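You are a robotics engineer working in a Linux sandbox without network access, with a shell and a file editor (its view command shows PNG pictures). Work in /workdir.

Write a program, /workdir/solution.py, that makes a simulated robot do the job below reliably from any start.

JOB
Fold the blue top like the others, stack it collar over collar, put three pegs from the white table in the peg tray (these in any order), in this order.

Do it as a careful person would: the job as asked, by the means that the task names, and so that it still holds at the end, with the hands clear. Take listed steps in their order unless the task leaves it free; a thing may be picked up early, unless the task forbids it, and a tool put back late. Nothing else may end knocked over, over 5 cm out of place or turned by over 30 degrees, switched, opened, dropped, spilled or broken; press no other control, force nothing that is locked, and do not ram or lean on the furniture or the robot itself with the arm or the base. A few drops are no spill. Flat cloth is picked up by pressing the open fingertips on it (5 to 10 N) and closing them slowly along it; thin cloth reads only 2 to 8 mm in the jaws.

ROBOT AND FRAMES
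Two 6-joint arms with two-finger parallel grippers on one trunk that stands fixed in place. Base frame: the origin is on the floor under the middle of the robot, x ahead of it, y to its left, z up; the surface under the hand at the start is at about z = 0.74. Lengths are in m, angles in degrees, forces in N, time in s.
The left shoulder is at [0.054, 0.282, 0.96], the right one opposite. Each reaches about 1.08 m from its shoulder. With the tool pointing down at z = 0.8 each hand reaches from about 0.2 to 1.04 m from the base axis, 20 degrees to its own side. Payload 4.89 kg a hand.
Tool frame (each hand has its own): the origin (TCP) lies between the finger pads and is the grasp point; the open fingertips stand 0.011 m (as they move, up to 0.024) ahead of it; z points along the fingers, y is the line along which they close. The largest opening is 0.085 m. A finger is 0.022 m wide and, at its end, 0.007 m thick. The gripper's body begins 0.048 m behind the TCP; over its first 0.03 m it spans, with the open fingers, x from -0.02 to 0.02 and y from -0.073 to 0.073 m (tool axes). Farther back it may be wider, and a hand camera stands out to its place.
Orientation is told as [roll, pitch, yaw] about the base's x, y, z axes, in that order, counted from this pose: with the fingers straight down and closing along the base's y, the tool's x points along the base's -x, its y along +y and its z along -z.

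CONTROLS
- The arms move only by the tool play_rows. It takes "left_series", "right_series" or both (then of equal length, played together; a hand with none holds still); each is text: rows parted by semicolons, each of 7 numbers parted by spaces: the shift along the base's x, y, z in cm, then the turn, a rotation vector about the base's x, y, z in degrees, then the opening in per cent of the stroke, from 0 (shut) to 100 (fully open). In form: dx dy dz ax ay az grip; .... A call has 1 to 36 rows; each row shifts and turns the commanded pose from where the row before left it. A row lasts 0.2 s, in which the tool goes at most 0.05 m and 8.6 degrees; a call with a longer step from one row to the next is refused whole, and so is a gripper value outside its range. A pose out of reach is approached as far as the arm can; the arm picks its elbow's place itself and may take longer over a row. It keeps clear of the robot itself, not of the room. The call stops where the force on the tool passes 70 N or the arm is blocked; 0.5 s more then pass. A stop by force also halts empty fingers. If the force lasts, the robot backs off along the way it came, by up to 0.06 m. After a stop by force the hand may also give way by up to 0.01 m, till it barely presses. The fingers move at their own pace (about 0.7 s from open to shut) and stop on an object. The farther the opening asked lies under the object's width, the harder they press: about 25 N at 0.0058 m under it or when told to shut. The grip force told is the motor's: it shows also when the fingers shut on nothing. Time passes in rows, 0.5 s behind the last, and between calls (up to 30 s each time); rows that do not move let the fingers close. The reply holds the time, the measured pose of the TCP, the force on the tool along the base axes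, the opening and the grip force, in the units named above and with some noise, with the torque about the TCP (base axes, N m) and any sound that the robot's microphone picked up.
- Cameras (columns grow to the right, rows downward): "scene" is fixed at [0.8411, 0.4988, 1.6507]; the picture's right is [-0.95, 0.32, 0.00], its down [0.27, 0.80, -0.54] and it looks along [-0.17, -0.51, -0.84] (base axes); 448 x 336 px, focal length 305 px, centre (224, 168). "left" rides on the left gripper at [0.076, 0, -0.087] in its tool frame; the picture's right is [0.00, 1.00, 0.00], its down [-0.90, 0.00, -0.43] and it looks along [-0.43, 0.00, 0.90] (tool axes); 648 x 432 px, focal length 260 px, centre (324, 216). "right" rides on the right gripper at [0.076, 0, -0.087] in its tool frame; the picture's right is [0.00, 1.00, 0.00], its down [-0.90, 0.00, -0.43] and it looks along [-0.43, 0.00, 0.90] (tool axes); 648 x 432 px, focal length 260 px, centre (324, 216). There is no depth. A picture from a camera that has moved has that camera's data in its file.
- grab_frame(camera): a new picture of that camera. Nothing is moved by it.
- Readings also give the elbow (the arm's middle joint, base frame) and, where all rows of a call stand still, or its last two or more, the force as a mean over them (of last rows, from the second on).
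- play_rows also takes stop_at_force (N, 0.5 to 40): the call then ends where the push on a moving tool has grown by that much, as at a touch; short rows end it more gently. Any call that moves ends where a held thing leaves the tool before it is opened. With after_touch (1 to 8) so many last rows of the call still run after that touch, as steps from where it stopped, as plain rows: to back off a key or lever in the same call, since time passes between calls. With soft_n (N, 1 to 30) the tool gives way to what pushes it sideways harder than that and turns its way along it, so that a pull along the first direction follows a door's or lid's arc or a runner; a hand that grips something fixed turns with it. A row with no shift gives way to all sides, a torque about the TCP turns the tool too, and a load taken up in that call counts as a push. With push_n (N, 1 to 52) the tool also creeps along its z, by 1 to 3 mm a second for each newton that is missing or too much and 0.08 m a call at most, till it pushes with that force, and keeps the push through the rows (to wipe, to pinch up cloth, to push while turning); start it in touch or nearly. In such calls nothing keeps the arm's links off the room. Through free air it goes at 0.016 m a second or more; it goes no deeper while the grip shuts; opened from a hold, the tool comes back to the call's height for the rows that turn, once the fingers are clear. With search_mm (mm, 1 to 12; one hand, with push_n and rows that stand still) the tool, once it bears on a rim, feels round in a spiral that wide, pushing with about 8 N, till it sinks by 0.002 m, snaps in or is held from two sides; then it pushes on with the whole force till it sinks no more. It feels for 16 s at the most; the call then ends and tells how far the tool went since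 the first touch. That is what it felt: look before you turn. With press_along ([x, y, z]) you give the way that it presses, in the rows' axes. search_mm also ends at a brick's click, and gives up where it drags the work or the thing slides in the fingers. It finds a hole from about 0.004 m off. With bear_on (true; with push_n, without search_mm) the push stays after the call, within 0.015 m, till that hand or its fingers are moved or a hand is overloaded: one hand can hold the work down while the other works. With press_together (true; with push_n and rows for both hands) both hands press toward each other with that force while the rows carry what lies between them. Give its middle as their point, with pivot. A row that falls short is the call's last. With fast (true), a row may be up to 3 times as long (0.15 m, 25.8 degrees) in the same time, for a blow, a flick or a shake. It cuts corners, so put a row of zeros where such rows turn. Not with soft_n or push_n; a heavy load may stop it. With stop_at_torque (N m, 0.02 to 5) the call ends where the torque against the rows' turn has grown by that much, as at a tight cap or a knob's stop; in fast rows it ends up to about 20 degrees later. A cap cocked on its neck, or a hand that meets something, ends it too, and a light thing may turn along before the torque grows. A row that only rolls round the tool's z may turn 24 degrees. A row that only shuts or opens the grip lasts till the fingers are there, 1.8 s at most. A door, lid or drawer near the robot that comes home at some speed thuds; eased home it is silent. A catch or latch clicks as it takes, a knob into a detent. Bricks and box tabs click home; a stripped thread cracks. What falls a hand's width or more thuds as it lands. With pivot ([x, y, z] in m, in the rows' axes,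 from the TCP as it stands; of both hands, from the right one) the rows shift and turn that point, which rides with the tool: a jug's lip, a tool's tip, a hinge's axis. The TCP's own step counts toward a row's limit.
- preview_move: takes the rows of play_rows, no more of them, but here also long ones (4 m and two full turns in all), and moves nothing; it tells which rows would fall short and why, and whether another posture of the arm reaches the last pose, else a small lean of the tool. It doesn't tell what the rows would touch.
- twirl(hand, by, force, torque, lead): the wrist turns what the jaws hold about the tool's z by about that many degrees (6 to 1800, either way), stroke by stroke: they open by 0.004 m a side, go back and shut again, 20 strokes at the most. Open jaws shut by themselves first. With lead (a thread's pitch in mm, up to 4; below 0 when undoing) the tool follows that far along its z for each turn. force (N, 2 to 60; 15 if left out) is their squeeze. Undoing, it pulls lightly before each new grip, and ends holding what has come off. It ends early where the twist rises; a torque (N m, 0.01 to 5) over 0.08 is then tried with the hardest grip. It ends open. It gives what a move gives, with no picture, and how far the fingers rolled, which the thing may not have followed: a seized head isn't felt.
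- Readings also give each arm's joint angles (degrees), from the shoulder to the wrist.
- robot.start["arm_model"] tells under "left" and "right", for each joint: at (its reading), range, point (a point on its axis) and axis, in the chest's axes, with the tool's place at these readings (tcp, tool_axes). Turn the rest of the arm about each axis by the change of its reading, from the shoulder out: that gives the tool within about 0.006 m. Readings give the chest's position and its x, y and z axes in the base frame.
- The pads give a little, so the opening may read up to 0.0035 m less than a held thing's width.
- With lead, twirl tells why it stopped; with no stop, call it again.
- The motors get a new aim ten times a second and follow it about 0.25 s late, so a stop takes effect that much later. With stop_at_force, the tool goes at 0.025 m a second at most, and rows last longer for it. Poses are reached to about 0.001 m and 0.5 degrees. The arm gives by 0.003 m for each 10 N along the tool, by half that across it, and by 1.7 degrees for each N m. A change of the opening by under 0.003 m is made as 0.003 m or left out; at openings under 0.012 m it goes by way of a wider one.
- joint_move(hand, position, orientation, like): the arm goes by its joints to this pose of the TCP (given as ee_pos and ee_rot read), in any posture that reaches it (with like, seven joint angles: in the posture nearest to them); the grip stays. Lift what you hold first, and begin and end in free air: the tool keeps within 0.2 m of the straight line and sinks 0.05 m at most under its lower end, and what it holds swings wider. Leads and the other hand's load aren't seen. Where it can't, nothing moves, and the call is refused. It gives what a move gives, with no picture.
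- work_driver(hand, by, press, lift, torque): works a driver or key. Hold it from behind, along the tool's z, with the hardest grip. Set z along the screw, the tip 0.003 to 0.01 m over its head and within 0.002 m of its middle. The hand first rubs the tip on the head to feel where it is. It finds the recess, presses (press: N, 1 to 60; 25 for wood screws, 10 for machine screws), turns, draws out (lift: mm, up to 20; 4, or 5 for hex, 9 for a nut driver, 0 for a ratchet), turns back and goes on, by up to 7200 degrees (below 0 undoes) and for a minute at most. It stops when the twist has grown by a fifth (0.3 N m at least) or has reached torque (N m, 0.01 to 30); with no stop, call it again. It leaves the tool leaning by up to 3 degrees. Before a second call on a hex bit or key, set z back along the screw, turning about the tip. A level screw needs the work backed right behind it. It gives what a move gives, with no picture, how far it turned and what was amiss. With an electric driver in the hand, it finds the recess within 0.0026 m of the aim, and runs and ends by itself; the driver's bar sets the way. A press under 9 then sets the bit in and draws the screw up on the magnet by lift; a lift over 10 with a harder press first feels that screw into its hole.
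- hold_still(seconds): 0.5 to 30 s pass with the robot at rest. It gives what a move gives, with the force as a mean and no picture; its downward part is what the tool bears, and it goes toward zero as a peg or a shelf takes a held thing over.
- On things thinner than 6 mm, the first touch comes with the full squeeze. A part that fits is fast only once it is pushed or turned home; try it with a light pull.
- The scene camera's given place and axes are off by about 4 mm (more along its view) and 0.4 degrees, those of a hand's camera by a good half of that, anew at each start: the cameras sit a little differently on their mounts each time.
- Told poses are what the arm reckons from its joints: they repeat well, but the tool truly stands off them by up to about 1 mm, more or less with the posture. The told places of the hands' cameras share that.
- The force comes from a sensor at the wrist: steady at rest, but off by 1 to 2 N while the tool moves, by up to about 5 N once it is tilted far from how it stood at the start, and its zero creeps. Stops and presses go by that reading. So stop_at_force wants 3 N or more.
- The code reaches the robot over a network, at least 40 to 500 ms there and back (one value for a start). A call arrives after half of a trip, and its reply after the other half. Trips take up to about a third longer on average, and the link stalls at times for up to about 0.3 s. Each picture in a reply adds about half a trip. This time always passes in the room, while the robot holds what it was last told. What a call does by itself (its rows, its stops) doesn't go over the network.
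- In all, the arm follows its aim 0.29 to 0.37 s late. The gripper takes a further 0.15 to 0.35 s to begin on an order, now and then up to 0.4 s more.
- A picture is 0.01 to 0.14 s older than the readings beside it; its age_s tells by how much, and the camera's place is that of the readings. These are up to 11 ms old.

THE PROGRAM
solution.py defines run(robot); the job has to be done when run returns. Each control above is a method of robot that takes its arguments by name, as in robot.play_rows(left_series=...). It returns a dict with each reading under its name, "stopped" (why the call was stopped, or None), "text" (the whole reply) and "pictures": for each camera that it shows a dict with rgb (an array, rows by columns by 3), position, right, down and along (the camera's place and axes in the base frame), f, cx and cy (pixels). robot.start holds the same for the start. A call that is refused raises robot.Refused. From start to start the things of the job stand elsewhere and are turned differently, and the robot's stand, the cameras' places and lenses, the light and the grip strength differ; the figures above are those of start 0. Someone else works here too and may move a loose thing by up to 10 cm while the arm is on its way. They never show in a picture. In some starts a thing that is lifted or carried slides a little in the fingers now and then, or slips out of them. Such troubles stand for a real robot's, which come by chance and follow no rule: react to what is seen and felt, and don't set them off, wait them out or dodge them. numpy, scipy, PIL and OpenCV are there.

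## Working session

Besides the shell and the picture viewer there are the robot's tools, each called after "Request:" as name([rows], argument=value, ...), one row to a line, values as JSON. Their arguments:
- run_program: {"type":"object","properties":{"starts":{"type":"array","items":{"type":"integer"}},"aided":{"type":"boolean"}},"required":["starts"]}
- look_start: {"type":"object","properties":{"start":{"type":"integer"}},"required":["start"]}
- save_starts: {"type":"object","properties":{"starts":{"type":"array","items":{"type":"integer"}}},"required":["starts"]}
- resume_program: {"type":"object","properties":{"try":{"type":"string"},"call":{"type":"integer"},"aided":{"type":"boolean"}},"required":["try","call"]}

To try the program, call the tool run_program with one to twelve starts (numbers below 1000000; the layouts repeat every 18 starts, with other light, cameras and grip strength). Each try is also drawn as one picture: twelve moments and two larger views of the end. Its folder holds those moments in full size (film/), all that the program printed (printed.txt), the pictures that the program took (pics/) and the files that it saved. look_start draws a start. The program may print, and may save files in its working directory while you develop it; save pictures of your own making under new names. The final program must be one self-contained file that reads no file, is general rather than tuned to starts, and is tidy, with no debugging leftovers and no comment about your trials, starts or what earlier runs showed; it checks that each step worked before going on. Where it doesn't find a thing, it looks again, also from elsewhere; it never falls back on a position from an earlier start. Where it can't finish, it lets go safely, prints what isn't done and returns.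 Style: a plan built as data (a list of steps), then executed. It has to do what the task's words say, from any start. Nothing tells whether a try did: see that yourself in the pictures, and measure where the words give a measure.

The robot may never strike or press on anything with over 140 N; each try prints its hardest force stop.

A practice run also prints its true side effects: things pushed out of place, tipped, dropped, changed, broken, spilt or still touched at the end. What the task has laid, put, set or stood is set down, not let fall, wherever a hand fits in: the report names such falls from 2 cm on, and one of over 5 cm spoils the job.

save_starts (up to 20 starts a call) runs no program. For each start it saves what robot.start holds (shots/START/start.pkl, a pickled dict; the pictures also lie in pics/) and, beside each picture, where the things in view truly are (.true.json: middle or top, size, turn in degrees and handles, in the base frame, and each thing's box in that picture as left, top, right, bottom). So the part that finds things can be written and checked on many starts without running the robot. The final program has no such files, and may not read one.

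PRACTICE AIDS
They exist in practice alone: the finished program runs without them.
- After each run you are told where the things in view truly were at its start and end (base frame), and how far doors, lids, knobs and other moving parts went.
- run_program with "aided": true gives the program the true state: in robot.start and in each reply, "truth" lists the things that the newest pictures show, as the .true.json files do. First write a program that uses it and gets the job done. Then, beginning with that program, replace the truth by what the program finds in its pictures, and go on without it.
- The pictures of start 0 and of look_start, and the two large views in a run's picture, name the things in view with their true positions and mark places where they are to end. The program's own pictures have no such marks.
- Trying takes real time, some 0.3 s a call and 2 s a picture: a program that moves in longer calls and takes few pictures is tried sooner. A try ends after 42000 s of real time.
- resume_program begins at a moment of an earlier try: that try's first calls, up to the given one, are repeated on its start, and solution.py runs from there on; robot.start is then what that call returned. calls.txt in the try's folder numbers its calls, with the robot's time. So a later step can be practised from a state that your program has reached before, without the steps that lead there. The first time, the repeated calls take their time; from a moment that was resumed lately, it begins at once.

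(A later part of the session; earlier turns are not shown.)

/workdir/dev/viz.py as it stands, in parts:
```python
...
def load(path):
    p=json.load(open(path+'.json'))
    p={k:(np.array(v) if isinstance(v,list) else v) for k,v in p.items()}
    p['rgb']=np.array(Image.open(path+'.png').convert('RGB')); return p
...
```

```bash
cd /workdir; cat src/a_arms.py src/c_layout.py dev/harness.py dev/r2.py
```

```text
import math
from collections import Counter
from dataclasses import dataclass

import cv2
import numpy as np
from scipy import ndimage
from scipy.optimize import minimize
from scipy.spatial.transform import Rotation

HANDS = ('left', 'right')
SIDE = {'left': 1.0, 'right': -1.0}
TABLE = 0.74            # height of the table top
TABLE_SIZE = np.array([0.72, 1.5])
BASKET_SIZE, BASKET_RIM = np.array([0.34, 0.27]), TABLE + 0.055
TRAY_SIZE, TRAY_RIM = np.array([0.12, 0.10]), TABLE + 0.04
FOLDED_SIZE, PILE_TOP = np.array([0.244, 0.215]), TABLE + 0.041
PEGS = 3
STROKE = 0.085          # largest opening of the jaws
TIP = 0.024             # shut fingertips ahead of the TCP
LEAST_SPAN, EASY_SPAN, FULL_SPAN = 0.17, 0.8, 0.811   # shoulder to wrist; the stretched arm makes 0.817
DOWN = np.diag([-1.0, 1.0, -1.0])
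X, Y = np.array([1.0, 0.0]), np.array([0.0, 1.0])


def unit(v):
    v = np.asarray(v, float)
    return v / np.linalg.norm(v)


def angle(v):
    return math.degrees(math.atan2(v[1], v[0]))


def direction(degrees):
    return np.array([math.cos(math.radians(degrees)), math.sin(math.radians(degrees))])


def normal(v):
    """v turned a quarter turn anticlockwise."""
    return np.array([-v[1], v[0]])


def wrap(degrees, period=360):
    return (degrees + period / 2) % period - period / 2


def other(hand):
    return 'right' if hand == 'left' else 'left'


def rotation(yaw, lean):
    """Tool axes for a yaw and a lean (the level way the fingers point, times degrees)."""
    swing = Rotation.from_rotvec([lean[1], -lean[0], 0], degrees=True)
    return (swing * Rotation.from_euler('z', yaw, degrees=True)).as_matrix() @ DOWN


def heading(hand, p):
    """Way of the arm's plane when its wrist stands over p."""
    d = np.array([p[0] - 0.06, p[1] - 0.42 * SIDE[hand]])
    return angle(d) + SIDE[hand] * math.degrees(math.asin(min(1.0, 0.134 / np.linalg.norm(d))))


def span(hand, tip, lean):
    """Shoulder-to-wrist distance that a fingertip place and lean need."""
    z = rotation(0, lean)[:, 2]
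    wrist = np.asarray(tip) - (0.242 + TIP) * z
    ahead = direction(heading(hand, wrist))
    joint = wrist - 0.1 * unit(np.cross(z, np.append(normal(ahead), 0)))
    return math.hypot((joint[:2] - [0.06, 0.42 * SIDE[hand]]) @ ahead, joint[2] - 0.96)


def most_lean(z):
    """Largest lean that keeps the camera and the wrist off the table with the fingertips at height z."""
    return np.interp(z - TABLE, [0.0, 0.02, 0.15], [36, 42, 70])


def lean_to_reach(hand, tip, lean=(0, 0), way=None):
    """The given lean, changed along way (by default outward) until the arm is neither too stretched nor too bent at tip."""
    way = direction(heading(hand, tip)) if way is None else way
    lean = np.asarray(lean, float)
    while span(hand, tip, lean) > EASY_SPAN and np.linalg.norm(lean + way) <= most_lean(tip[2]):
        lean = lean + way
    while span(hand, tip, lean) < LEAST_SPAN and np.linalg.norm(lean - way) <= most_lean(tip[2]):
        lean = lean - way
    return lean


def reaches(hand, xy, z):
    return span(hand, [*xy, z], direction(heading(hand, xy)) * most_lean(z)) < FULL_SPAN


def pulled_in(hand, xy, z, way):
    """xy, moved along way as far as it takes to bring it within reach."""
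    return next((xy + way * s for s in np.arange(0, 0.4, 0.005) if reaches(hand, xy + way * s, z)), xy)


def upright_at(hand, xy, z):
    """xy, moved back towards the shoulder until the hand can stand upright there."""
    xy, back = np.asarray(xy, float), direction(heading(hand, xy))
    while span(hand, [*xy, z], (0, 0)) > EASY_SPAN:
        xy = xy - 0.01 * back
    return xy


def distance(hand, points):
    """Level distance from the arm's first axis."""
    return np.linalg.norm(np.asarray(points) - [0.06, 0.42 * SIDE[hand]], axis=-1)


def flat_grip(hand, xy, z, across, lean):
    """Line of the jaws (as near to across as reach allows) and a lean that keeps both fingertips level."""
    options = []
    for turn in range(-90, 91, 10):
        line = direction(angle(across) + turn)
        way = normal(line) * np.sign(normal(line) @ direction(heading(hand, xy)))
        tilt = lean_to_reach(hand, [*xy, z], way * (way @ lean), way)
        needed = span(hand, [*xy, z], tilt)
        short = max(0.0, needed - EASY_SPAN, LEAST_SPAN - needed)
        options.append((3000 * short + abs(turn) + np.linalg.norm(tilt - lean), line, tilt))
    return min(options, key=lambda option: option[0])[1:]


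def fingertip_lead(opening):
    """How far the fingertips stand ahead of the TCP."""
    return 0.011 + 0.93 * (math.sqrt(0.0571 ** 2 - (opening / 2 - 0.005) ** 2) - 0.043)


def jaw_yaw(across, near):
    """Of the two yaws that close the jaws along across, the one nearer to near."""
    return near + wrap(angle(across) - 90 - near, 180)


@dataclass
class To:
    """A waypoint of the shut fingertips; what is left out stays as it was."""
    xy: object = None
    z: float = None
    yaw: float = None
    lean: object = None     # the arm leans farther outward where reach calls for it
    jaws: float = None
    rows: int = 1
    step: float = 0.047
    rigid: bool = False     # no lean is added


class Arms:
    """Turns waypoints into rows and keeps the newest readings."""

    def __init__(self, robot):
        self.robot = robot
        self.reading = dict(robot.start)
        self.aim = {h: self.measured(h, self.width(h)) for h in HANDS}
        self.lean = {h: (0.0, 0.0) for h in HANDS}

    def width(self, hand):
        return self.reading[hand + '_grip_width']

    def force(self, hand):
        return np.array(self.reading[hand + '_force'], float)

    def xy(self, hand):
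        return self.aim[hand][:2].copy()

    def z(self, hand):
        return self.aim[hand][2]

    def yaw(self, hand):
        return self.aim[hand][3]

    def measured(self, hand, jaws):
        """Pose from the readings: fingertips x, y, z, yaw, lean x, lean y, opening."""
        turn = Rotation.from_euler('xyz', self.reading[hand + '_ee_rot'], degrees=True).as_matrix()
        z = -turn[:, 2]
        tip = np.array(self.reading[hand + '_ee_pos']) + TIP * z
        lean = z[:2] / max(np.linalg.norm(z[:2]), 1e-9) * math.degrees(math.acos(np.clip(-z[2], -1, 1)))
        spin = (rotation(0, lean) @ DOWN).T @ turn
        ahead = heading(hand, tip)
        return np.array([*tip, ahead + wrap(angle(spin[:, 0]) - ahead), *lean, jaws])

    def resolve(self, hand, before, to):
        pose = before.copy()
        for index, value in ((slice(0, 2), to.xy), (2, to.z), (3, to.yaw), (6, to.jaws)):
            if value is not None:
                pose[index] = value
        if to.lean is not None:
            self.lean[hand] = to.lean
        pose[4:6] = self.lean[hand] if to.rigid else lean_to_reach(hand, pose[:3], self.lean[hand])
        return pose

    @staticmethod
    def row(a, b):
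        ra, rb = rotation(a[3], a[4:6]), rotation(b[3], b[4:6])
        shift = b[:3] - a[:3] - TIP * (rb[:, 2] - ra[:, 2])
        turn = Rotation.from_matrix(rb @ ra.T).as_rotvec(degrees=True)
        return np.array([*shift * 100, *turn, np.clip(b[6] / STROKE * 100, 0, 100)])

    def move(self, ways, **options):
        """Plays {hand: [To, ...]}, the hands in step. Returns why it stopped early, or None."""
        poses = {h: [self.aim[h]] for h in ways}
        for i in range(max(map(len, ways.values()))):
            tos = {h: w[i] if i < len(w) else To() for h, w in ways.items()}
            ends = {h: (poses[h][-1], self.resolve(h, poses[h][-1], tos[h])) for h in ways}
            count = max(t.rows for t in tos.values())
            for h, (a, b) in ends.items():
                parts = np.linspace(a, b, 7)
                rows = np.array([self.row(p, q) for p, q in zip(parts, parts[1:])]) * 6
                count = max(count, math.ceil(np.linalg.norm(rows[:, :3], axis=1).max() / 100 / tos[h].step),
                            math.ceil(np.linalg.norm(rows[:, 3:6], axis=1).max() / 8.3))
            for h, (a, b) in ends.items():
                poses[h] += list(np.linspace(a, b, count + 1)[1:])
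        total = len(next(iter(poses.values()))) - 1
        for first in range(0, total, 36):
            parts = {h: p[first:first + 37] for h, p in poses.items()}
            series = {h + '_series': '; '.join(' '.join('%.4f' % v for v in self.row(a, b)) for a, b in zip(p, p[1:]))
                      for h, p in parts.items()}
            try:
                reply = self.robot.play_rows(**series, **options)
            except self.robot.Refused as refusal:
                return str(refusal)
            self.reading.update(reply)
            stopped = reply['stopped']
            for h, p in parts.items():
                now = self.measured(h, p[-1][6])
                off = self.row(now, p[-1])
                astray = np.linalg.norm(off[:3]) > 1.2 or np.linalg.norm(off[3:6]) > 4
                self.aim[h] = now if reply['stopped'] or astray else p[-1]
                if astray and not stopped:
                    stopped = 'the %s hand fell short' % h
            if stopped:
                return stopped
        return None

    def picture(self, camera):
        reply = self.robot.grab_frame(camera=camera)
        self.reading.update(reply)
        return dict(reply['pictures'][camera], jaws_open=self.width(camera) > 0.075)


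# ---------------------------------------------------------------- the top's pattern and the room it needs

# Half of the flat top's outline: distance below the tips of the collar, distance from the middle.
NECK, SHOULDER, CUFF_TOP, CUFF_LOW = (0.0, 0.056), (0.049, 0.153), (0.13, 0.272), (0.212, 0.2)
ARMPIT, HEM = (0.199, 0.173), (0.478, 0.17)
HALF = np.array([(HEM[0], 0.0), HEM, ARMPIT, CUFF_LOW, CUFF_TOP, (0.082, 0.215), SHOULDER, (0.016, 0.072), NECK, (0.014, 0.0)])


def half(side, points=HALF):
    """Those points on the given side of the pattern, ordered anticlockwise."""
    return (np.asarray(points) * [1, side])[::int(side)]


WHOLE = np.vstack([half(1), half(-1)[1:]])
FLANK = np.vstack([[(0.36, HEM[1])], HALF[2:]])
SKIRT = np.array([(0.3, -HEM[1]), (HEM[0], -HEM[1]), HEM, (0.3, HEM[1])])


def cells_of(corners):
    """Cells of GRID inside a polygon."""
    pixels = np.round((np.asarray(corners) - GRID[0, 0]) / CELL)[:, ::-1].astype('i4')
    return cv2.fillPoly(np.zeros(GRID.shape[:2], 'u1'), [pixels], 1) > 0


def footprint(frame, size):
    return cells_of(frame.at(*rectangle(size).T))


def swept(*polygons):
    """Cells of GRID that a thing covers on its straight way between these places."""
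    return cells_of(cv2.convexHull(np.vstack(polygons).astype('f4'))[:, 0])


def clearance(taken):
    """Distance of each cell of GRID from the taken ones."""
    return cv2.distanceTransform((~taken).astype('u1'), cv2.DIST_L2, 5) * CELL


def nearest_cell(allowed, point):
    cells = GRID[allowed].astype(float)
    return cells[np.linalg.norm(cells - point, axis=1).argmin()] if len(cells) else None


def folding_place(edge, pile, taken):
    """Frame for the flat top, collar towards the robot: left of the pile, clear of what is taken, in reach of both hands."""
    free = clearance(taken)
    outline = along_outline(WHOLE, 0.03)[0]
    necks = np.mgrid[0.3:0.8:0.01, pile.origin[1] + 0.25:0.8:0.01].reshape(2, -1).T
    options = []
    for turn in range(-20, 21, 5):
        def spots(points):
            return necks[:, None] + Frame((0, 0), turn).at(*np.asarray(points).T)

        far = np.max([distance(h, spots(half(SIDE[h], [(0.458, 0.148), (0.42, 0.05), (0.14, -0.04)]))).max(1) for h in HANDS], axis=0)
        cramped = np.maximum(0, 0.29 - spots([(0, -0.148), (0, 0.148)])[..., 0].min(1))
        cramped += np.maximum(0, 0.3 - distance('left', spots([(0.04, 0.08)]))[:, 0])
        overhang = np.maximum(0, edge + 0.025 - spots([(0.02, -0.08), (0.02, 0.08), (0.1, -0.272), (0.1, 0.272)])[..., 0].min(1))
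        crowded = np.maximum(0, 0.03 - sample(free, spots(outline)).min(1))
        cost = (np.maximum(far, 0.9) + 4 * np.maximum(0, far - 1.05) + 2 * overhang + 10 * (cramped + crowded)
                + 0.001 * abs(turn) + 0.02 * np.linalg.norm(necks - [edge + 0.06, pile.origin[1]], axis=1))
        options.append((cost.min(), Frame(necks[cost.argmin()], turn)))
    return min(options, key=lambda option: option[0])[1]


def spreading_place(edge, taken):
    """Frame, square to the table, of the line on which the held edge of the top is laid while it is spread."""
    x = max(edge + 0.03, 0.35)
    things = GRID[taken & (GRID[..., 0] < x + 0.42)]
    return Frame((x, np.max(things[:, 1] + np.where(things[:, 0] < x + 0.12, 0.28, 0.21), initial=0.0)), 0)


# ================================================================ development harness
import time, traceback
PILES = [(.88,-.52),(.72,-.38),(.55,.03),(.57,-.22),(.65,.03),(.95,-.20),(.49,.03),(.52,-.09),(.62,-.14),(.57,-.10),(.59,.05),(.89,-.30),(.72,-.06),(.69,.01),(.97,-.25),(.63,.03),(.74,-.25),(.95,-.20)]
BASKETS = [(.90,.33),(.55,.42),(.52,.72),(.48,.48),(.59,.79),(.74,.41),(.55,.64),(.50,.69),(.56,.58),(.71,.57),(.55,.68),(.81,.39),(.62,.74),(.67,.69),(.98,.38),(.52,.88),(.61,.43),(.83,.54)]
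DEV = {'log': None, 'step': '', 't0': 0, 'n': 0, 'calls': 0}
def say(*a): print(*a, file=DEV['log'], flush=True)
def r3(v): return np.round(np.asarray(v, float), 3).tolist()
def fr(f): return None if f is None else (r3(f.origin), round(float(f.turn), 1))
_move, _picture, _cloth = Arms.move, Arms.picture, Worker.cloth
def move(self, ways, **kw):
    st = _move(self, ways, **kw); r = self.reading
    say('   mv t=%.1f wall=%.0f' % (r['t'], time.time() - DEV['t0']), *['| %s %s F%s w%.4f' % (h[0], r3(self.aim[h][:3]) + np.round(self.aim[h][3:6]).tolist(), r[h+'_force'], self.width(h)) for h in ways], ('STOP ' + st[:260]) if st else '')
    return st
def picture(self, camera):
    p = _picture(self, camera); DEV['n'] += 1
    say('   pic', DEV['n'], camera, DEV['step']); return p
def cloth(self, pictures, z=TABLE + 0.005):
    top = _cloth(self, pictures, z)
    t = [t for t in self.arms.reading.get('truth') or [] if t['name'] == 'blue pyjama top']
    say('   see', DEV['step'], 'n', len(pictures), 'z %.3f area %.3f marks %d whole %s' % (z, top.area, len(top.marks), top.whole()), t and {k: t[0].get(k) for k in ('centre', 'corners', 'own_corners', 'neck', 'lies_open', 'top_z')},
        [(t['centre'], t['yaw']) for t in self.arms.reading.get('truth') or [] if t['name'] == 'folded pyjama top'])
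    return top
Arms.move, Arms.picture, Worker.cloth = move, picture, cloth
def layout_of(job):
    return int(np.argmin([np.linalg.norm(job.pile.origin - p) + 0.3 * np.linalg.norm(job.basket.origin - b) for p, b in zip(PILES, BASKETS)]))
def begin(robot):
    DEV.update(log=open('log.txt', 'w'), t0=time.time(), n=0)
    return Job(robot)
def attempt(job, name, action, tries=1):
    """Returns False if it failed for good."""
    for i in range(tries):
        DEV['step'] = name; say('STEP', name)
        try:
            c = action(job)
            say('DONE', name, c or '', fr(job.frame), None if job.size is None else r3(job.size)); return True
        except Failed as f:
            say('FAILED', name, f)
            job.let_go(job.line.at(0.2, 0) if job.line else np.array([0.6, 0.0]))
        except Exception:
            say('Trace', traceback.format_exc()); return False
    return False
Job.dev_note = lambda self, *a: say('   note', *[r3(x) if isinstance(x, (float, np.ndarray)) else x for x in a])
Job.dev_hang = lambda self: None

NAMES = 'run_in hem_line hem_in sleeve_line sleeve_a comb second_up grip_a drag_z drop veer'.split()
VARIANTS = {
    0: (0.10, .098, .02, .10, .165, .04, 0, -0.025, .92, .016, 0),
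    1: (0.10, .098, .05, .097, .185, .04, .006, 0, .95, .016, 0.03),
    4: (0.10, .098, .02, .097, .165, .02, .006, -0.045, .92, .025, 0),
    5: (0.15, .098, .02, .10, .185, .04, 0, -0.025, .95, .016, 0),
    6: (0.10, .098, .05, .10, .165, .07, 0, 0, .92, .016, .03),
    7: (0.10, .094, .02, .097, .185, .02, .006, -0.025, .93, .025, .03),
    10: (0.10, .098, .05, .097, .165, .04, 0, -0.045, .95, .016, 0),
    12: (0.15, .094, .02, .10, .185, .07, .006, 0, .92, .016, 0),
    14: (0.06, .098, .02, .10, .165, .04, 0, -0.025, .93, .016, 0),
    15: (0.10, .098, .05, .10, .185, .04, .006, -0.025, .92, .025, 0),
    16: (0.15, .098, .02, .097, .165, .04, .006, 0, .94, .016, 0.03),
    17: (0.10, .094, .05, .097, .185, .02, 0, -0.045, .93, .025, 0.03)}
def dev_hang(self):
    if 'fake_shape' in globals(): return
    self.arms.robot.grab_frame(camera='scene'); DEV['n'] += 1; say('   pic', DEV['n'], 'scene', 'hang')
Job.dev_hang = dev_hang
def edges(job): say('   note edges', r3([e[0] for e in job.stack_edges()]))
def forced_tug(job):
    edges(job); short, edge, way = job.stack_edges()[4]
    job.tug(edge, way, max(short, 0.006) + 0.004); c = job.see_stack(); edges(job); return c
def rule_tug(job):
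    short, edge, way = max(job.stack_edges(), key=lambda e: e[0])
    if short < 0.012: raise Failed('no tug needed')
    job.tug(edge, way, short + 0.004); c = job.see_stack(); edges(job); return c
def run(robot):
    job = begin(robot)
    if not attempt(job, 'survey', Job.survey, 2): return
    k = layout_of(job); K.update(zip(NAMES, VARIANTS.get(k, VARIANTS[0])))
    say('LAYOUT', k, list(K.values()), 'edge', r3([job.edge, job.end]), 'pile', fr(job.pile), 'tray', fr(job.tray), 'place', fr(job.place), 'line', fr(job.line), 'spot', job.tray_spot)
    attempt(job, 'park_pegs', Job.park_pegs, 4); attempt(job, 'make_room', Job.make_room, 2)
    late = lambda s: time.time() - DEV['t0'] > s
    go = lambda name: not late(9000) and attempt(job, name, getattr(Job, name))
    for i in range(4):
        if all(go(n) for n in 'take_corner take_opposite_corner take_sleeves lay_by_sleeves lay_by_hem'.split()): break
        if late(4000) or i == 3: return
    for n in 'fold_hems fold_sleeves fold_in_half pull_onto_pile'.split():
        if not go(n): return
    for f in (forced_tug, rule_tug, rule_tug):
        if late(8700) or not attempt(job, 'tug', f): break
```

```bash
cd /workdir; cat src/b_vision.py; cat dev/st.py dev/picsof.py dev/tr.py dev/sumlog.sh; ls runs; ls runs/015*
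```

```text
# ---------------------------------------------------------------- seeing

class Frame:
    """A place and a turn on the table: u is its first axis, v lies to the left of it."""

    def __init__(self, origin, turn):
        self.origin, self.turn = np.asarray(origin, float), turn
        self.u = direction(turn)
        self.v = normal(self.u)

    def at(self, a, b):
        return self.origin + np.multiply.outer(a, self.u) + np.multiply.outer(b, self.v)

    def local(self, points):
        return (np.asarray(points) - self.origin) @ np.array([self.u, self.v]).T

    def outside(self, points, size):
        """Distance of points from a rectangle of this size round the origin, negative within."""
        beyond = np.abs(self.local(points)) - np.asarray(size) / 2
        return np.linalg.norm(np.maximum(beyond, 0), axis=-1) + np.minimum(beyond.max(-1), 0)


def rectangle(size):
    """Closed anticlockwise outline."""
    return np.array([(1, -1), (1, 1), (-1, 1), (-1, -1), (1, -1)]) * np.asarray(size) / 2


def along_outline(corners, spacing=0.008):
    """Evenly spread points of an outline, and the way to the left at each."""
    ends = np.asarray(corners, float)
    parts = [np.linspace(a, b, max(2, int(np.linalg.norm(b - a) / spacing)), endpoint=False) for a, b in zip(ends, ends[1:])]
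    points = np.vstack(parts)
    return points, np.array([unit(normal(d)) for d in np.gradient(points, axis=0)])


CELL = 0.002
GRID = np.stack(np.meshgrid(np.arange(0.1, 1.45, CELL), np.arange(-1.0, 1.4, CELL), indexing='ij'), -1).astype('f4')

# Half of the open gripper as a hand's camera sees it, in focal lengths from the picture's centre.
GRIPPER = np.array([(-2.0, 1.2), (-1.25, 0.66), (-0.96, 0.44), (-0.68, 0.42), (-0.49, 0.16), (-0.42, 0.125),
                    (-0.305, 0.14), (-0.305, 0.29), (-0.41, 0.52), (-0.42, 0.66)])


def sample(image, points):
    """Values of an image on GRID at points of the table."""
    cells = np.moveaxis((np.asarray(points) - GRID[0, 0]) / CELL, -1, 0)
    return ndimage.map_coordinates(image, cells, order=1, mode='nearest')


def unhidden(picture):
    """Pixels of a hand's picture that its gripper leaves free."""
    outline = np.vstack([GRIPPER, GRIPPER[::-1] * [-1, 1]])
    if not picture.get('jaws_open', True):
        outline = cv2.convexHull(outline.astype('f4'))[:, 0]
    outline = outline * picture['f'] + [picture['cx'], picture['cy']]
    return cv2.fillPoly(np.ones(picture['rgb'].shape[:2], 'f4'), [outline.astype('i4')], 0)


def top_view(picture, z):
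    """The white-balanced picture laid on the level plane at height z, and where it is in view."""
    axes = np.array([picture['right'], picture['down'], picture['along']])
    rays = GRID @ axes[:, :2].T.astype('f4') + (axes @ ([0, 0, z] - np.asarray(picture['position']))).astype('f4')
    pixels = picture['f'] * rays[..., :2] / np.maximum(rays[..., 2:], 1e-3) + [picture['cx'] - 0.5, picture['cy'] - 0.5]
    pixels = pixels.astype('f4')
    rgb = cv2.GaussianBlur(picture['rgb'].astype('f4'), (0, 0), 0.7)
    some = rgb[::4, ::4].reshape(-1, 3)
    order = np.argsort(some.sum(1))
    white = np.median(some[order[int(0.6 * len(order)):int(0.9 * len(order))]], axis=0)
    seen = cv2.remap(unhidden(picture), pixels, None, cv2.INTER_LINEAR) > 0.99
    return cv2.remap(rgb / white, pixels, None, cv2.INTER_LINEAR), seen


def excess(a, b):
    return (a - b) / (a + b + 0.1)


# For each colour a measure that is about 0 on the table and about 1 on the thing.
def blue(r, g, b):
    return np.minimum(excess(b, r), 3 * excess(b, g) + 0.25) / 0.31


def yellow(r, g, b):
    return np.minimum(excess(g, b) / 0.44, (0.2 - np.abs(excess(r, g) - 0.04)) / 0.12)


def green(r, g, b):
    return np.minimum(excess(g, r) / 0.35, excess(g, b) / 0.27)


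def orange(r, g, b):
    return np.minimum(excess(r, g) / 0.22, excess(r, b) / 0.5)


def colour_map(pictures, colour, z):
    """How far each cell of GRID has the colour (0 to 1), the nearest camera counting most, and where it was seen."""
    total, weight = np.zeros(GRID.shape[:2]), np.zeros(GRID.shape[:2])
    for picture in pictures:
        rgb, seen = top_view(picture, z)
        level = colour(*cv2.split(rgb))
        strong = seen & (level > 0.55)
        if strong.sum() > 1500:
            around = seen & ~strong & (cv2.blur(strong.astype('f4'), (25, 25)) > 0.01)
            low, high = np.median(level[around]), np.median(level[strong])
            level = (level - low) / (high - low)
        trust = seen / (0.1 ** 2 + ((GRID - picture['position'][:2]) ** 2).sum(-1)) ** 2
        total += trust * np.clip(level, -2, 1)
        weight += trust
    return total / np.maximum(weight, 1e-9), weight > 0


class Shape:
    """Silhouette of the largest patch of a colour on a level plane."""

    def __init__(self, pictures, colour, z, within=True):
        level, self.seen = colour_map(pictures, colour, z)
        labels, _ = ndimage.label((level > 0.4) & within)
        patch = (labels == 1 + np.argmax(np.bincount(labels.ravel(), minlength=2)[1:])).astype('u1')
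        rims = cv2.findContours(patch, cv2.RETR_EXTERNAL, cv2.CHAIN_APPROX_NONE)[0]
        filled = cv2.drawContours(patch, rims, -1, 1, cv2.FILLED)
        self.mask = filled > 0
        self.points = GRID[self.mask].astype(float)
        self.area = len(self.points) * CELL ** 2
        self.marks = GRID[self.mask & (level < -0.4)]
        self.rim = rims[0][:, 0, ::-1] * CELL + GRID[0, 0] if rims else np.zeros((0, 2))
        self.depth = (cv2.distanceTransform(filled, cv2.DIST_L2, 5) - cv2.distanceTransform(1 - filled, cv2.DIST_L2, 5)) * CELL

    def inside(self, points):
        """Distance from the outline, positive within."""
        return sample(self.depth, np.atleast_2d(points))

    def whole(self):
        """Whether all of the outline was in view."""
        return self.area > 0 and self.seen[self.depth > -0.006].all()

    def extreme(self, way, near=None, radius=0.05):
        """The point of the outline (within radius of near) that stands out farthest along way."""
        rim = self.rim
        if near is not None:
            distance = np.linalg.norm(rim - near, axis=1)
            rim = rim[distance < max(radius, distance.min() + 0.02)]
        score = rim @ unit(way)
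        best = rim[score > score.max() - 0.003]
        return best[np.argmin(np.linalg.norm(best - best.mean(0), axis=1))]

    def inward(self, point):
        """The way into the shape from a point of its outline."""
        return unit(self.points[np.linalg.norm(self.points - point, axis=1) < 0.035].mean(0) - point)

    def fit(self, outline, turns):
        """Best place for an outline that has the shape to its left: (frame, share of it that fits)."""
        points, inward = along_outline(outline)
        middle = points.mean(0)
        probes = np.vstack([points + 0.008 * inward, points - 0.008 * inward]) - middle
        wanted = np.repeat([0.008, -0.008], len(points))

        def misses(turn, places):
            return np.abs(self.inside(places[:, None] + Frame((0, 0), turn).at(*probes.T)) - wanted)

        def cost(turn, places):
            return np.minimum(misses(turn, places), 0.025).mean(1)

        low, high = self.rim.min(0), self.rim.max(0) + 0.001
        places = np.mgrid[low[0]:high[0]:0.016, low[1]:high[1]:0.016].reshape(2, -1).T
        coarse = []
        for turn in turns:
            costs = cost(turn, places)
            coarse.append((costs.min(), turn, *places[costs.argmin()]))
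        frame = polish(cost, [c[1:] for c in sorted(coarse)[:3]])
        share = (misses(frame.turn, frame.origin[None]) < 0.012).mean()
        return Frame(frame.at(*-middle), frame.turn), share

    def box(self, along):
        """Frame of the smallest rectangle round the shape, its first axis nearest to along, and its size."""
        corners = cv2.boxPoints(cv2.minAreaRect(self.rim.astype('f4')))
        turn = angle(along) + wrap(angle(corners[1] - corners[0]) - angle(along), 90)
        local = Frame((0, 0), turn).local(self.points)
        low, high = np.percentile(local, [1, 99], axis=0)
        return Frame(Frame((0, 0), turn).at(*(low + high) / 2), turn), (high - low) / 0.98


def polish(cost, guesses):
    """The frame of least cost(turn, places) near the guesses (turn, x, y)."""
    fits = [minimize(lambda q: cost(q[0] * 300, q[None, 1:])[0], [turn / 300, x, y], method='Nelder-Mead',
                     options={'initial_simplex': [turn / 300, x, y] + np.eye(4, 3) * 0.006, 'xatol': 3e-4, 'fatol': 1})
            for turn, x, y in guesses]
    best = min(fits, key=lambda f: f.fun).x
    return Frame(best[1:], best[0] * 300)


def find_table(pictures, things):
    """The table's near edge (x) and left end (y): the straight edges that enclose the given points."""
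    low, high = np.min(things, axis=0), np.max(things, axis=0)
    views = [top_view(picture, TABLE) for picture in pictures]
    found = []
    for axis in (0, 1):
        places, across = (GRID[:, 0, 0], GRID[0, :, 1]) if axis == 0 else (GRID[0, :, 1], GRID[:, 0, 0])
        first, last = (low[1], high[1]) if axis == 0 else (found[0], found[0] + TABLE_SIZE[0])
        band = (across > first) & (across < last)
        strength = np.zeros(len(places))
        for rgb, seen in views:
            rgb, seen = np.moveaxis(rgb, axis, 0)[:, band], np.moveaxis(seen, axis, 0)[:, band]
            steps = np.abs(cv2.blur(np.roll(rgb, 2, 0) - np.roll(rgb, -2, 0), (15, 1))).sum(-1)
            valid = np.roll(seen, 3, 0) & np.roll(seen, -3, 0)
            rows = valid.sum(1) > 60
            line = np.nanmedian(np.where(valid, steps, np.nan)[rows], axis=1)
            strength[rows] = np.maximum(strength[rows], np.log1p(line / 0.03))
        score = np.sqrt(strength) + np.sqrt(np.interp(places + TABLE_SIZE[axis], places, strength))
        score[(places > low[axis] - 0.04) | (places + TABLE_SIZE[axis] < high[axis] + 0.1)] = -1
        found.append(float(places[score.argmax()]))
    return found[0], found[1] + TABLE_SIZE[1]


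def find_basket(pictures, near):
    """Frame of the basket, from the bright line of its rim, or None; u runs along its long side."""
    points, inward = along_outline(rectangle(BASKET_SIZE), 0.02)
    straight = (np.abs(points) < BASKET_SIZE / 2 - 0.035).any(1)
    points, inward = points[straight], inward[straight] * 0.008
    views = [top_view(picture, BASKET_RIM) for picture in pictures]
    greys = [np.where(seen, np.log(rgb.mean(-1) + 0.05), np.nan) for rgb, seen in views]

    def cost(turn, places):
        spots = [places[:, None] + Frame((0, 0), turn).at(*(points + k * inward).T) for k in (0, 1, -1)]
        steps = [on - beside for on, *sides in ([sample(grey, s) for s in spots] for grey in greys) for beside in sides]
        return -np.tanh(np.nan_to_num(steps) / 0.05).mean((0, 2))

    places = near + np.mgrid[-0.12:0.121:0.005, -0.12:0.121:0.005].reshape(2, -1).T
    coarse = []
    for turn in range(-90, 90, 3):
        costs = cost(turn, places)
        coarse.append((costs.min(), turn, *places[costs.argmin()]))
    frame = polish(cost, [c[1:] for c in sorted(coarse)[:4]])
    return frame if cost(frame.turn, frame.origin[None])[0] < -0.45 else None


def find_pile(pictures, within, rough=False):
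    """Frame of the pile, u pointing to the end with the collar, or None."""
    top = Shape(pictures, yellow, PILE_TOP - 0.006, within)
    if top.area < 0.4 * FOLDED_SIZE.prod() or not (rough or top.whole()):
        return None
    outline = rectangle(FOLDED_SIZE - 0.016)
    frame, _ = top.fit(outline, range(-90, 90, 10))
    rgb, seen = top_view(min(pictures, key=lambda p: np.linalg.norm(p['position'][:2] - frame.origin)), PILE_TOP)
    grey = cv2.GaussianBlur(rgb.mean(-1), (0, 0), 1)
    seams = np.where(seen & (top.depth > 0.018), cv2.GaussianBlur(grey, (0, 0), 4) / np.maximum(grey, 0.01), 1)
    a, b = np.mgrid[0.03:0.1:CELL, -0.04:0.04:CELL]
    turn = max(frame.turn + np.arange(4) * 90, key=lambda t: sample(seams, Frame(frame.origin, t).at(a, b)).max(0).mean())
    return top.fit(outline, [wrap(turn)])[0]


def find_tray(pictures, within, rough=False):
    """Frame of the peg tray, u along its long side, or None."""
    tray = Shape(pictures, green, TRAY_RIM - 0.002, within)
    if tray.area < 0.25 * TRAY_SIZE.prod() or not (rough or tray.whole()):
        return None
    return tray.fit(rectangle(TRAY_SIZE), range(-90, 90, 10))[0]


def find_pegs(pictures, ground, within, least=0.4):
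    """Frames of the pegs that lie within the given cells, u along their length."""
    level, _ = colour_map(pictures, orange, ground + 0.011)
    mask = (level > least) & within
    labels, count = ndimage.label(cv2.dilate(mask.astype('u1'), np.ones((5, 5))))
    pegs = []
    for label in range(1, count + 1):
        points = GRID[mask & (labels == label)].astype(float)
        if len(points) < 60:
            continue
        turn = angle(np.linalg.svd(points - points.mean(0), full_matrices=False)[2][0])
        low, high = np.percentile(Frame((0, 0), turn).local(points), [2, 98], axis=0)
        if 0.045 < (high - low)[0] < 0.105 and 0.008 < (high - low)[1] < 0.045:
            pegs.append(Frame(Frame((0, 0), turn).at(*(low + high) / 2), turn))
    return pegs
import sys,re; sys.path.insert(0,'/workdir/dev'); sys.path.insert(0,'/workdir')
from tops import *; from picsof import pics
import solution as S
def sees(run):
    """[(step, z, [paths], line)]"""
    P=pics(run); out=[]; n=0
    for l in open(f'runs/{run}/log.txt'):
        if l.startswith('   pic '): n+=1
        if l.startswith('   see '):
            w=l.split(); k=int(w[3]); out.append((w[1],float(w[5]),[p for _,p in P[n-k:n]],l.strip()))
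    return out
def view(paths,z,size=(0.62,0.66),res=0.0024,tag='',centre=None):
    Ps=[load(p) for p in paths]
    if centre is None:
        s=S.Shape(Ps,S.blue,z); centre=(s.points.min(0)+s.points.max(0))/2 if s.area else np.array([.6,0])
    box=(centre[0]-size[0]/2,centre[0]-size[0]/2+size[0]-1e-6,centre[1]-size[1]/2,centre[1]-size[1]/2+size[1]-1e-6)
    T=[ortho(p,*box,res,z).astype('f4') for p in Ps]
    T=[t*200/np.percentile(p['rgb'].reshape(-1,3),75,axis=0) for t,p in zip(T,Ps)]
    if len(T)==2: w=T[0].shape[1]//2; im=np.hstack([T[0][:,:w],T[1][:,w:]])
    else: im=T[0]
    im=np.ascontiguousarray(np.clip(im,0,255).astype('u1'))
    for x in np.arange(np.ceil(box[0]*10)/10, box[1], 0.1):
        for y in np.arange(np.ceil(box[2]*10)/10, box[3], 0.1):
            cv2.circle(im, (int((box[3]-y)/res), int((box[1]-x)/res)), 1, (255, 0, 0), -1)
    cv2.putText(im,tag,(3,12),0,0.42,(255,0,0),1); return im
if __name__=='__main__':
    # st.py run starts steps cols res [size]
    run,starts,steps,cols,res=sys.argv[1],sys.argv[2].split(','),sys.argv[3].split(','),int(sys.argv[4]),float(sys.argv[5]); size=tuple(map(float,sys.argv[6].split(','))) if len(sys.argv)>6 else (0.62,0.66); ts=[]
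    for s in starts:
        L=[x for x in sees(f'{run}_start{s}') if any(x[0].startswith(t) for t in steps) and not (x[0]=='take_corner' and x[1]>0.77)][:int(sys.argv[7]) if len(sys.argv)>7 else 99]
        row=[view(p,z,size,res,f'{s} {t}') for t,z,p,_ in L]
        if len(steps)>1:
            while len(row)%cols or not row: row.append(np.zeros((int(np.ceil(size[0]/res-1e-3)),int(np.ceil(size[1]/res-1e-3)),3),'u1'))
        ts+=row
    h,w=ts[0].shape[:2]; grid([cv2.resize(t,(w,h)) for t in ts],cols,'/tmp/a.png')
import glob
def pics(run):
    """[(step, path)] of the program's pictures in order"""
    tags=[l.split()[3] for l in open(f'runs/{run}/log.txt') if l.startswith('   pic ')]
    fs=sorted((f[:-5] for f in glob.glob(f'runs/{run}/pics/*.json') if '/000_' not in f), key=lambda f:int(f.split('/')[-1].split('_')[0]))
    return list(zip(tags,fs))
"""true corners (hem L, hem R, cuff R, cuff L, neck) per stage, in mm, in the frame fitted after lay_by_hem"""
import sys,re,ast,glob,numpy as np
sys.path.insert(0,'/workdir')
def loc(p,o,t):
    c,s=np.cos(np.radians(t)),np.sin(np.radians(t)); d=np.array(p[:2])-o; return '(%4d %4d %2d)'%(1000*(d[0]*c+d[1]*s),1000*(-d[0]*s+d[1]*c),1000*(p[2]-0.74))
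steps=sys.argv[2].split(',')
for d in sorted(glob.glob(f'runs/{sys.argv[1]}_start*'),key=lambda d:int(d.split('start')[1])%18):
    txt=open(d+'/log.txt').read(); m=re.findall(r'DONE lay_by_hem.*\(\[([-0-9.]+), ([-0-9.]+)\], ([-0-9.]+)\)',txt)
    if not m: continue
    o,t=np.array(m[-1][:2],float),float(m[-1][2]); P=re.search(r'pile \(\[([-0-9.]+), ([-0-9.]+)\], ([-0-9.]+)\)',txt).groups()
    print('==',d[5:],re.search(r'LAYOUT (\d+ \S.*?\]|\d+)',txt).group(1)[:110])
    for l in txt.splitlines():
        if l.startswith('   see ') and l.split()[1] in steps and '{' in l:
            T=ast.literal_eval(l[l.index('{'):l.index('}')+1]); st=l.split()[1]
            f=(np.array(P[:2],float),float(P[2])) if st in('pull_onto_pile','tug','square_up') else (o,t)
            print('  %-13s'%st[:13],l.split()[7],*[loc(p,*f) for p in T['own_corners']+[T['neck']]],'top %d'%(1000*(T['top_z']-.74)))
for d in $(ls -d runs/$1_start* | sort -V); do echo "== $d $(grep -o 'wall=[0-9]*' $d/log.txt | tail -1) $(grep LAYOUT $d/log.txt | cut -c1-${3:-170})"; awk '/^STEP/{s=$2} /STOP/{print "  ",s,$0} /^FAILED/{print} /Trace/{print}' $d/log.txt | sed 's/F\[[^]]*\]//g; s/wall=[0-9]*//; s/\.0,/,/g; s/  */ /g' | grep -v '^FAILED.*\(Stopped\|stopped\|row\)' | cut -c1-${2:-330}; done
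003_start1
004_start1
004_start16
004_start5
006_start1
006_start109
006_start127
006_start145
006_start163
006_start181
006_start19
006_start199
006_start37
006_start55
006_start73
006_start91
007_start19
008_start37
009_start1
009_start109
009_start127
009_start145
009_start163
009_start181
009_start19
009_start199
009_start37
009_start55
009_start73
009_start91
010_start1
010_start109
010_start127
010_start145
010_start163
010_start181
010_start19
010_start199
010_start37
010_start55
010_start73
010_start91
011_start0
011_start10
011_start11
011_start12
011_start2
011_start3
011_start4
011_start5
011_start6
011_start7
011_start8
011_start9
012_start1
012_start13
012_start14
012_start15
012_start16
012_start17
013_start0
013_start10
013_start11
013_start13
013_start14
013_start16
013_start2
013_start3
013_start5
013_start6
013_start7
013_start9
014_start0
014_start1
014_start11
014_start13
014_start14
014_start16
014_start2
014_start3
014_start5
014_start6
014_start8
014_start9
015_start18
015_start217
015_start22
015_start23
015_start24
015_start25
015_start28
015_start30
015_start32
015_start33
015_start34
015_start35
runs/015_start18:
calls.txt
film.png
log.txt
printed.txt
solution.py

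runs/015_start217:
calls.txt
film.png
log.txt
printed.txt
solution.py

runs/015_start22:
calls.txt
film.png
log.txt
printed.txt
solution.py

runs/015_start23:
calls.txt
film.png
log.txt
printed.txt
solution.py

runs/015_start24:
calls.txt
film.png
log.txt
printed.txt
solution.py

runs/015_start25:
calls.txt
film.png
log.txt
printed.txt
solution.py

runs/015_start28:
calls.txt
film.png
log.txt
printed.txt
solution.py

runs/015_start30:
calls.txt
film.png
log.txt
printed.txt
solution.py

runs/015_start32:
calls.txt
film.png
log.txt
printed.txt
solution.py

runs/015_start33:
calls.txt
film.png
log.txt
printed.txt
solution.py

runs/015_start34:
calls.txt
film.png
log.txt
printed.txt
solution.py

runs/015_start35:
calls.txt
film.png
log.txt
printed.txt
solution.py
```

```bash
cd /workdir; python3 dev/tr.py 015 lay_by_hem,fold_hems,fold_sleeves,pull_onto_pile | cut -c1-150; grep -h "see pull_onto" runs/015_start25/log.txt | head -2; cat runs/015_start25/printed.txt | head; python3 -c "
import json,glob
f=sorted(glob.glob('shots/0/pics/*scene*.true.json')+glob.glob('shots/0/*scene*.true.json'))[0]
print([t for t in json.load(open(f)) if 'top' in t['name']] if isinstance(json.load(open(f)),list) else json.load(open(f)))" | cut -c1-1800
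```

```text
== 015_start18 0 [0.1, 0.098, 0.1, 0.165, 0.04, 0, -0.025, 0.92, 0.016, 0, 0.02]
  lay_by_hem    0.170 ( 479  160  2) ( 474 -165  2) (  73 -192  1) (  96  187  1) (  12    0  2) top 21
  fold_hems     0.139 ( 458   37 13) ( 443  -42 13) (  85 -192  1) ( 109  187  2) (  16    1  2) top 31
  fold_sleeves  0.092 ( 456   34 10) ( 423   -8 20) (  82  -17 12) ( 114   29 27) (  18    2  2) top 54
  pull_onto_pil 0.049 (  80   58 50) (  48  -18 65) (   4 -102 51) ( -50  108 60) ( 101   14 56) top 79
== 015_start217 1 [0.1, 0.098, 0.097, 0.185, 0.04, 0.006, 0, 0.95, 0.016, 0.03, 0.05]
  lay_by_hem    0.173 ( 482  166  2) ( 478 -162  3) ( 116 -204  1) ( 131  182  3) (  15    0  2) top 33
  fold_hems     0.135 ( 464   18 17) ( 473  -35 28) ( 140 -195  1) ( 157  177  3) (  23    7  2) top 33
  fold_sleeves  0.092 ( 460   12  9) ( 473  -21 13) ( 134    4 22) ( 162   19 40) (  24    9  2) top 49
  pull_onto_pil 0.047 ( 128   86 42) (  88  -47 52) (  27   25 49) ( -35   91 61) ( 123   34 42) top 84
== 015_start22 4 [0.1, 0.098, 0.097, 0.165, 0.02, 0.006, -0.045, 0.92, 0.025, 0, 0.02]
  lay_by_hem    0.171 ( 472  172  2) ( 479 -155  9) ( 119 -209  1) ( 117  172  7) (   9   -5  2) top 36
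  fold_hems     0.140 ( 465   46 14) ( 458  -47 15) ( 124 -210  1) ( 132  169  7) (  14   -2  2) top 35
  fold_sleeves  0.089 ( 461   28 15) ( 457  -43 12) ( 133  -20 41) ( 133   74 21) (  13   -3  2) top 45
  pull_onto_pil 0.042 ( -15   82 49) (  13   12 50) (  -3   32 50) (  -1  118 42) (  15  100 61) top 99
== 015_start23 5 [0.15, 0.098, 0.1, 0.185, 0.04, 0, -0.025, 0.95, 0.016, 0, 0.02]
  lay_by_hem    0.171 ( 476  166  2) ( 487 -157 11) ( 146 -227  1) (  72  188  1) (  12   -3  2) top 32
  fold_hems     0.143 ( 457   37 20) ( 453  -23 15) ( 157 -228  1) (  83  189  1) (  15   -5  2) top 31
  fold_sleeves  0.097 ( 453   35 19) ( 450  -19 12) ( 118  -33 32) ( 147  110  3) (  18   -3  2) top 36
  pull_onto_pil 0.051 (  79   98 56) (  77   25 65) ( -85  -59 56) ( -85  156  1) (  98   26 58) top 75
== 015_start25 7 [0.1, 0.094, 0.097, 0.185, 0.02, 0.006, -0.025, 0.93, 0.025, 0.03, 0.02]
  lay_by_hem    0.173 ( 476  165  7) ( 468 -159  3) ( 112 -182  1) ( 117  183  8) (   9   -2  2) top 35
  fold_hems     0.136 ( 475   49 15) ( 466  -43 11) ( 136 -178  1) ( 138  182  8) (  17   -2  2) top 36
  fold_sleeves  0.091 ( 477   56 12) ( 462  -42 13) ( 177  -59 10) ( 141   36 19) (  20    2  2) top 42
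  pull_onto_pil 0.048 ( 116   61 50) (  80  -54 54) ( -34 -119 41) (  -6   74 59) ( 106  -11 43) top 84
== 015_start28 10 [0.1, 0.098, 0.097, 0.165, 0.04, 0, -0.045, 0.95, 0.016, 0, 0.05]
  lay_by_hem    0.170 ( 464  162  2) ( 480 -154  9) ( 115 -182  1) ( 143  182  3) (   9    0  2) top 32
  fold_hems     0.129 ( 459   31 17) ( 467  -19 20) ( 139 -172  1) ( 163  175  3) (  17   -1  2) top 36
  fold_sleeves  0.087 ( 453   22  8) ( 459    0 10) ( 140  -27 20) ( 152   51 23) (  15   -2  2) top 45
  pull_onto_pil 0.046 (  68   95 57) (  44    3 49) (  -3   45 47) ( -92  137 18) (  67   25 43) top 89
== 015_start30 12 [0.15, 0.094, 0.1, 0.185, 0.07, 0.006, 0, 0.92, 0.016, 0, 0.02]
  lay_by_hem    0.173 ( 476  163 10) ( 477 -160 11) (  77 -207  5) ( 133  185  7) (  10    3  2) top 30
  fold_hems     0.136 ( 463   24 15) ( 470  -31 23) ( 103 -204  5) ( 158  181  7) (  21    5  3) top 33
  fold_sleeves  0.094 ( 458   22  9) ( 466  -20 11) ( 171  -76  9) ( 154   22 16) (  21    6  2) top 42
  pull_onto_pil 0.048 ( 112   45 51) ( 101  -39 53) (   6 -100 55) ( -37   66 49) ( 113    1 57) top 80
== 015_start32 14 [0.06, 0.098, 0.1, 0.165, 0.04, 0, -0.025, 0.93, 0.016, 0, 0.02]
  lay_by_hem    0.153 ( 474  171  5) ( 476 -175  2) (  67 -161  1) (  77  180  4) (  46    0 -52) top 17
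  fold_hems     0.122 ( 458   41 15) ( 448  -27 20) (  83 -162  2) (  91  177  4) (  43    0 -47) top 29
  fold_sleeves  0.088 ( 450   33 10) ( 445  -25 22) ( 119  -82 12) ( 142   91 20) (  44   -1 -49) top 47
  pull_onto_pil 0.048 (  11  193 10) (  50  144 24) ( -45 -117 33) ( -80  163 17) (  68   99 57) top 88
== 015_start33 15 [0.1, 0.098, 0.1, 0.185, 0.04, 0.006, -0.025, 0.92, 0.025, 0, 0.05]
  lay_by_hem    0.172 ( 481  166  8) ( 475 -156 10) (  70 -157  1) ( 124  240  1) (  12    6  2) top 23
  fold_hems     0.135 ( 470   39 13) ( 468  -32 20) (  90 -155  1) ( 152  235  1) (  23    7  4) top 32
  fold_sleeves  0.094 ( 466   37 11) ( 465  -27 18) ( 129 -102 10) ( 127  -11 21) (  26    9  2) top 42
  pull_onto_pil 0.047 ( 102   75 56) (  77   -3 46) ( -53 -126 41) ( -55   78 47) (  99   63 56) top 93
== 015_start34 16 [0.15, 0.098, 0.097, 0.165, 0.04, 0.006, 0, 0.94, 0.016, 0.03, 0.02]
  lay_by_hem    0.170 ( 473  169  2) ( 471 -164  2) (  76 -186  2) (  77  191  1) (   9    3  2) top 20
  fold_hems     0.134 ( 470   41  9) ( 475  -51 27) (  96 -183  1) ( 100  191  1) (  15    6  2) top 31
  fold_sleeves  0.092 ( 458   16 13) ( 472  -32 14) (  90  -24 15) ( 104   25 26) (  17    6  2) top 59
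  pull_onto_pil 0.046 ( 123   46 50) ( 102  -36 50) (   7  -90 55) ( -16  129 48) ( 111   -4 55) top 81
== 015_start35 17 [0.1, 0.094, 0.097, 0.185, 0.02, 0, -0.045, 0.93, 0.025, 0.03, 0.05]
  lay_by_hem    0.180 ( 478  172  2) ( 485 -160  7) ( 116 -256 10) ( 123  190  1) (  10    4  2) top 23
  fold_hems     0.138 ( 458   35 10) ( 466  -19 16) ( 156 -242 10) ( 147  175  1) (  16    2  2) top 33
  fold_sleeves  0.098 ( 457   35 10) ( 466  -18 15) ( 153   47 13) ( 153   49 30) (  19    4  2) top 37
  pull_onto_pil 0.048 (  78   64 58) (  45  -14 50) ( -16   49 46) ( -79   94 60) (  87   47 53) top 81
   see pull_onto_pile n 1 z 0.793 area 0.048 marks 251 whole True {'centre': [0.513, -0.097, 0.795], 'corners': [[0.651, -0.001, 0.781], [0.435, 0.026, 0.8], [0.399, -0.183, 0.793], [0.606, -0.205, 0.789]], 'own_corners': [[0.642, -0.047, 0.79], [0.59, -0.157, 0.794], [0.466, -0.204, 0.781], [0.523, -0.016, 0.799]], 'neck': [0.622, -0.118, 0.783], 'lies_open': 0.28, 'top_z': 0.825} [([0.516, -0.089, 0.771], -98.0), ([0.513, -0.104, 0.75], -101.0)]
{'time_s': 0.0, 'things': [{'name': 'blue pyjama top', 'centre': [0.898, 0.334, 0.771], 'corners': [[1.004, 0.419, 0.774], [0.875, 0.442, 0.755], [0.784, 0.253, 0.749], [0.926, 0.238, 0.755]], 'top_z': 0.826, 'own_corners': [[0.822, 0.246, 0.746], [0.936, 0.314, 0.746], [0.906, 0.325, 0.75], [0.801, 0.316, 0.745]], 'lies_open': 0.22, 'neck': [0.928, 0.396, 0.748], 'box': [140, 259, 230, 336]}, {'name': 'peg', 'centre': [0.658, -0.399, 0.748], 'size': [0.022, 0.076, 0.016], 'yaw': -128.0, 'tilt': 0, 'foot_top_z': [0.74, 0.756], 'box': [189, 94, 208, 103]}, {'name': 'pot', 'top': [0.789, -0.216, 0.744], 'size': [0.114, 0.094], 'yaw': 38.0}, {'name': 'peg', 'centre': [0.926, -0.133, 0.748], 'size': [0.022, 0.076, 0.016], 'yaw': -178.0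, 'tilt': 0, 'foot_top_z': [0.74, 0.756], 'box': [142, 158, 152, 179]}, {'name': 'peg', 'centre': [0.768, -0.041, 0.748], 'size': [0.022, 0.076, 0.016], 'yaw': -19.0, 'tilt': 0, 'foot_top_z': [0.74, 0.756], 'box': [193, 166, 200, 187]}, {'name': 'peg tray', 'centre': [0.789, -0.216, 0.76], 'size': [0.12, 0.1, 0.04], 'yaw': 38.0, 'tilt': 0, 'foot_top_z': [0.74, 0.78], 'box': [157, 119, 197, 156]}, {'name': 'wash basket', 'centre': [0.898, 0.334, 0.767], 'size': [0.34, 0.27, 0.055], 'yaw': -14.0, 'tilt': 0, 'foot_top_z': [0.74, 0.795], 'box': [116, 242, 258, 336]}]}
```

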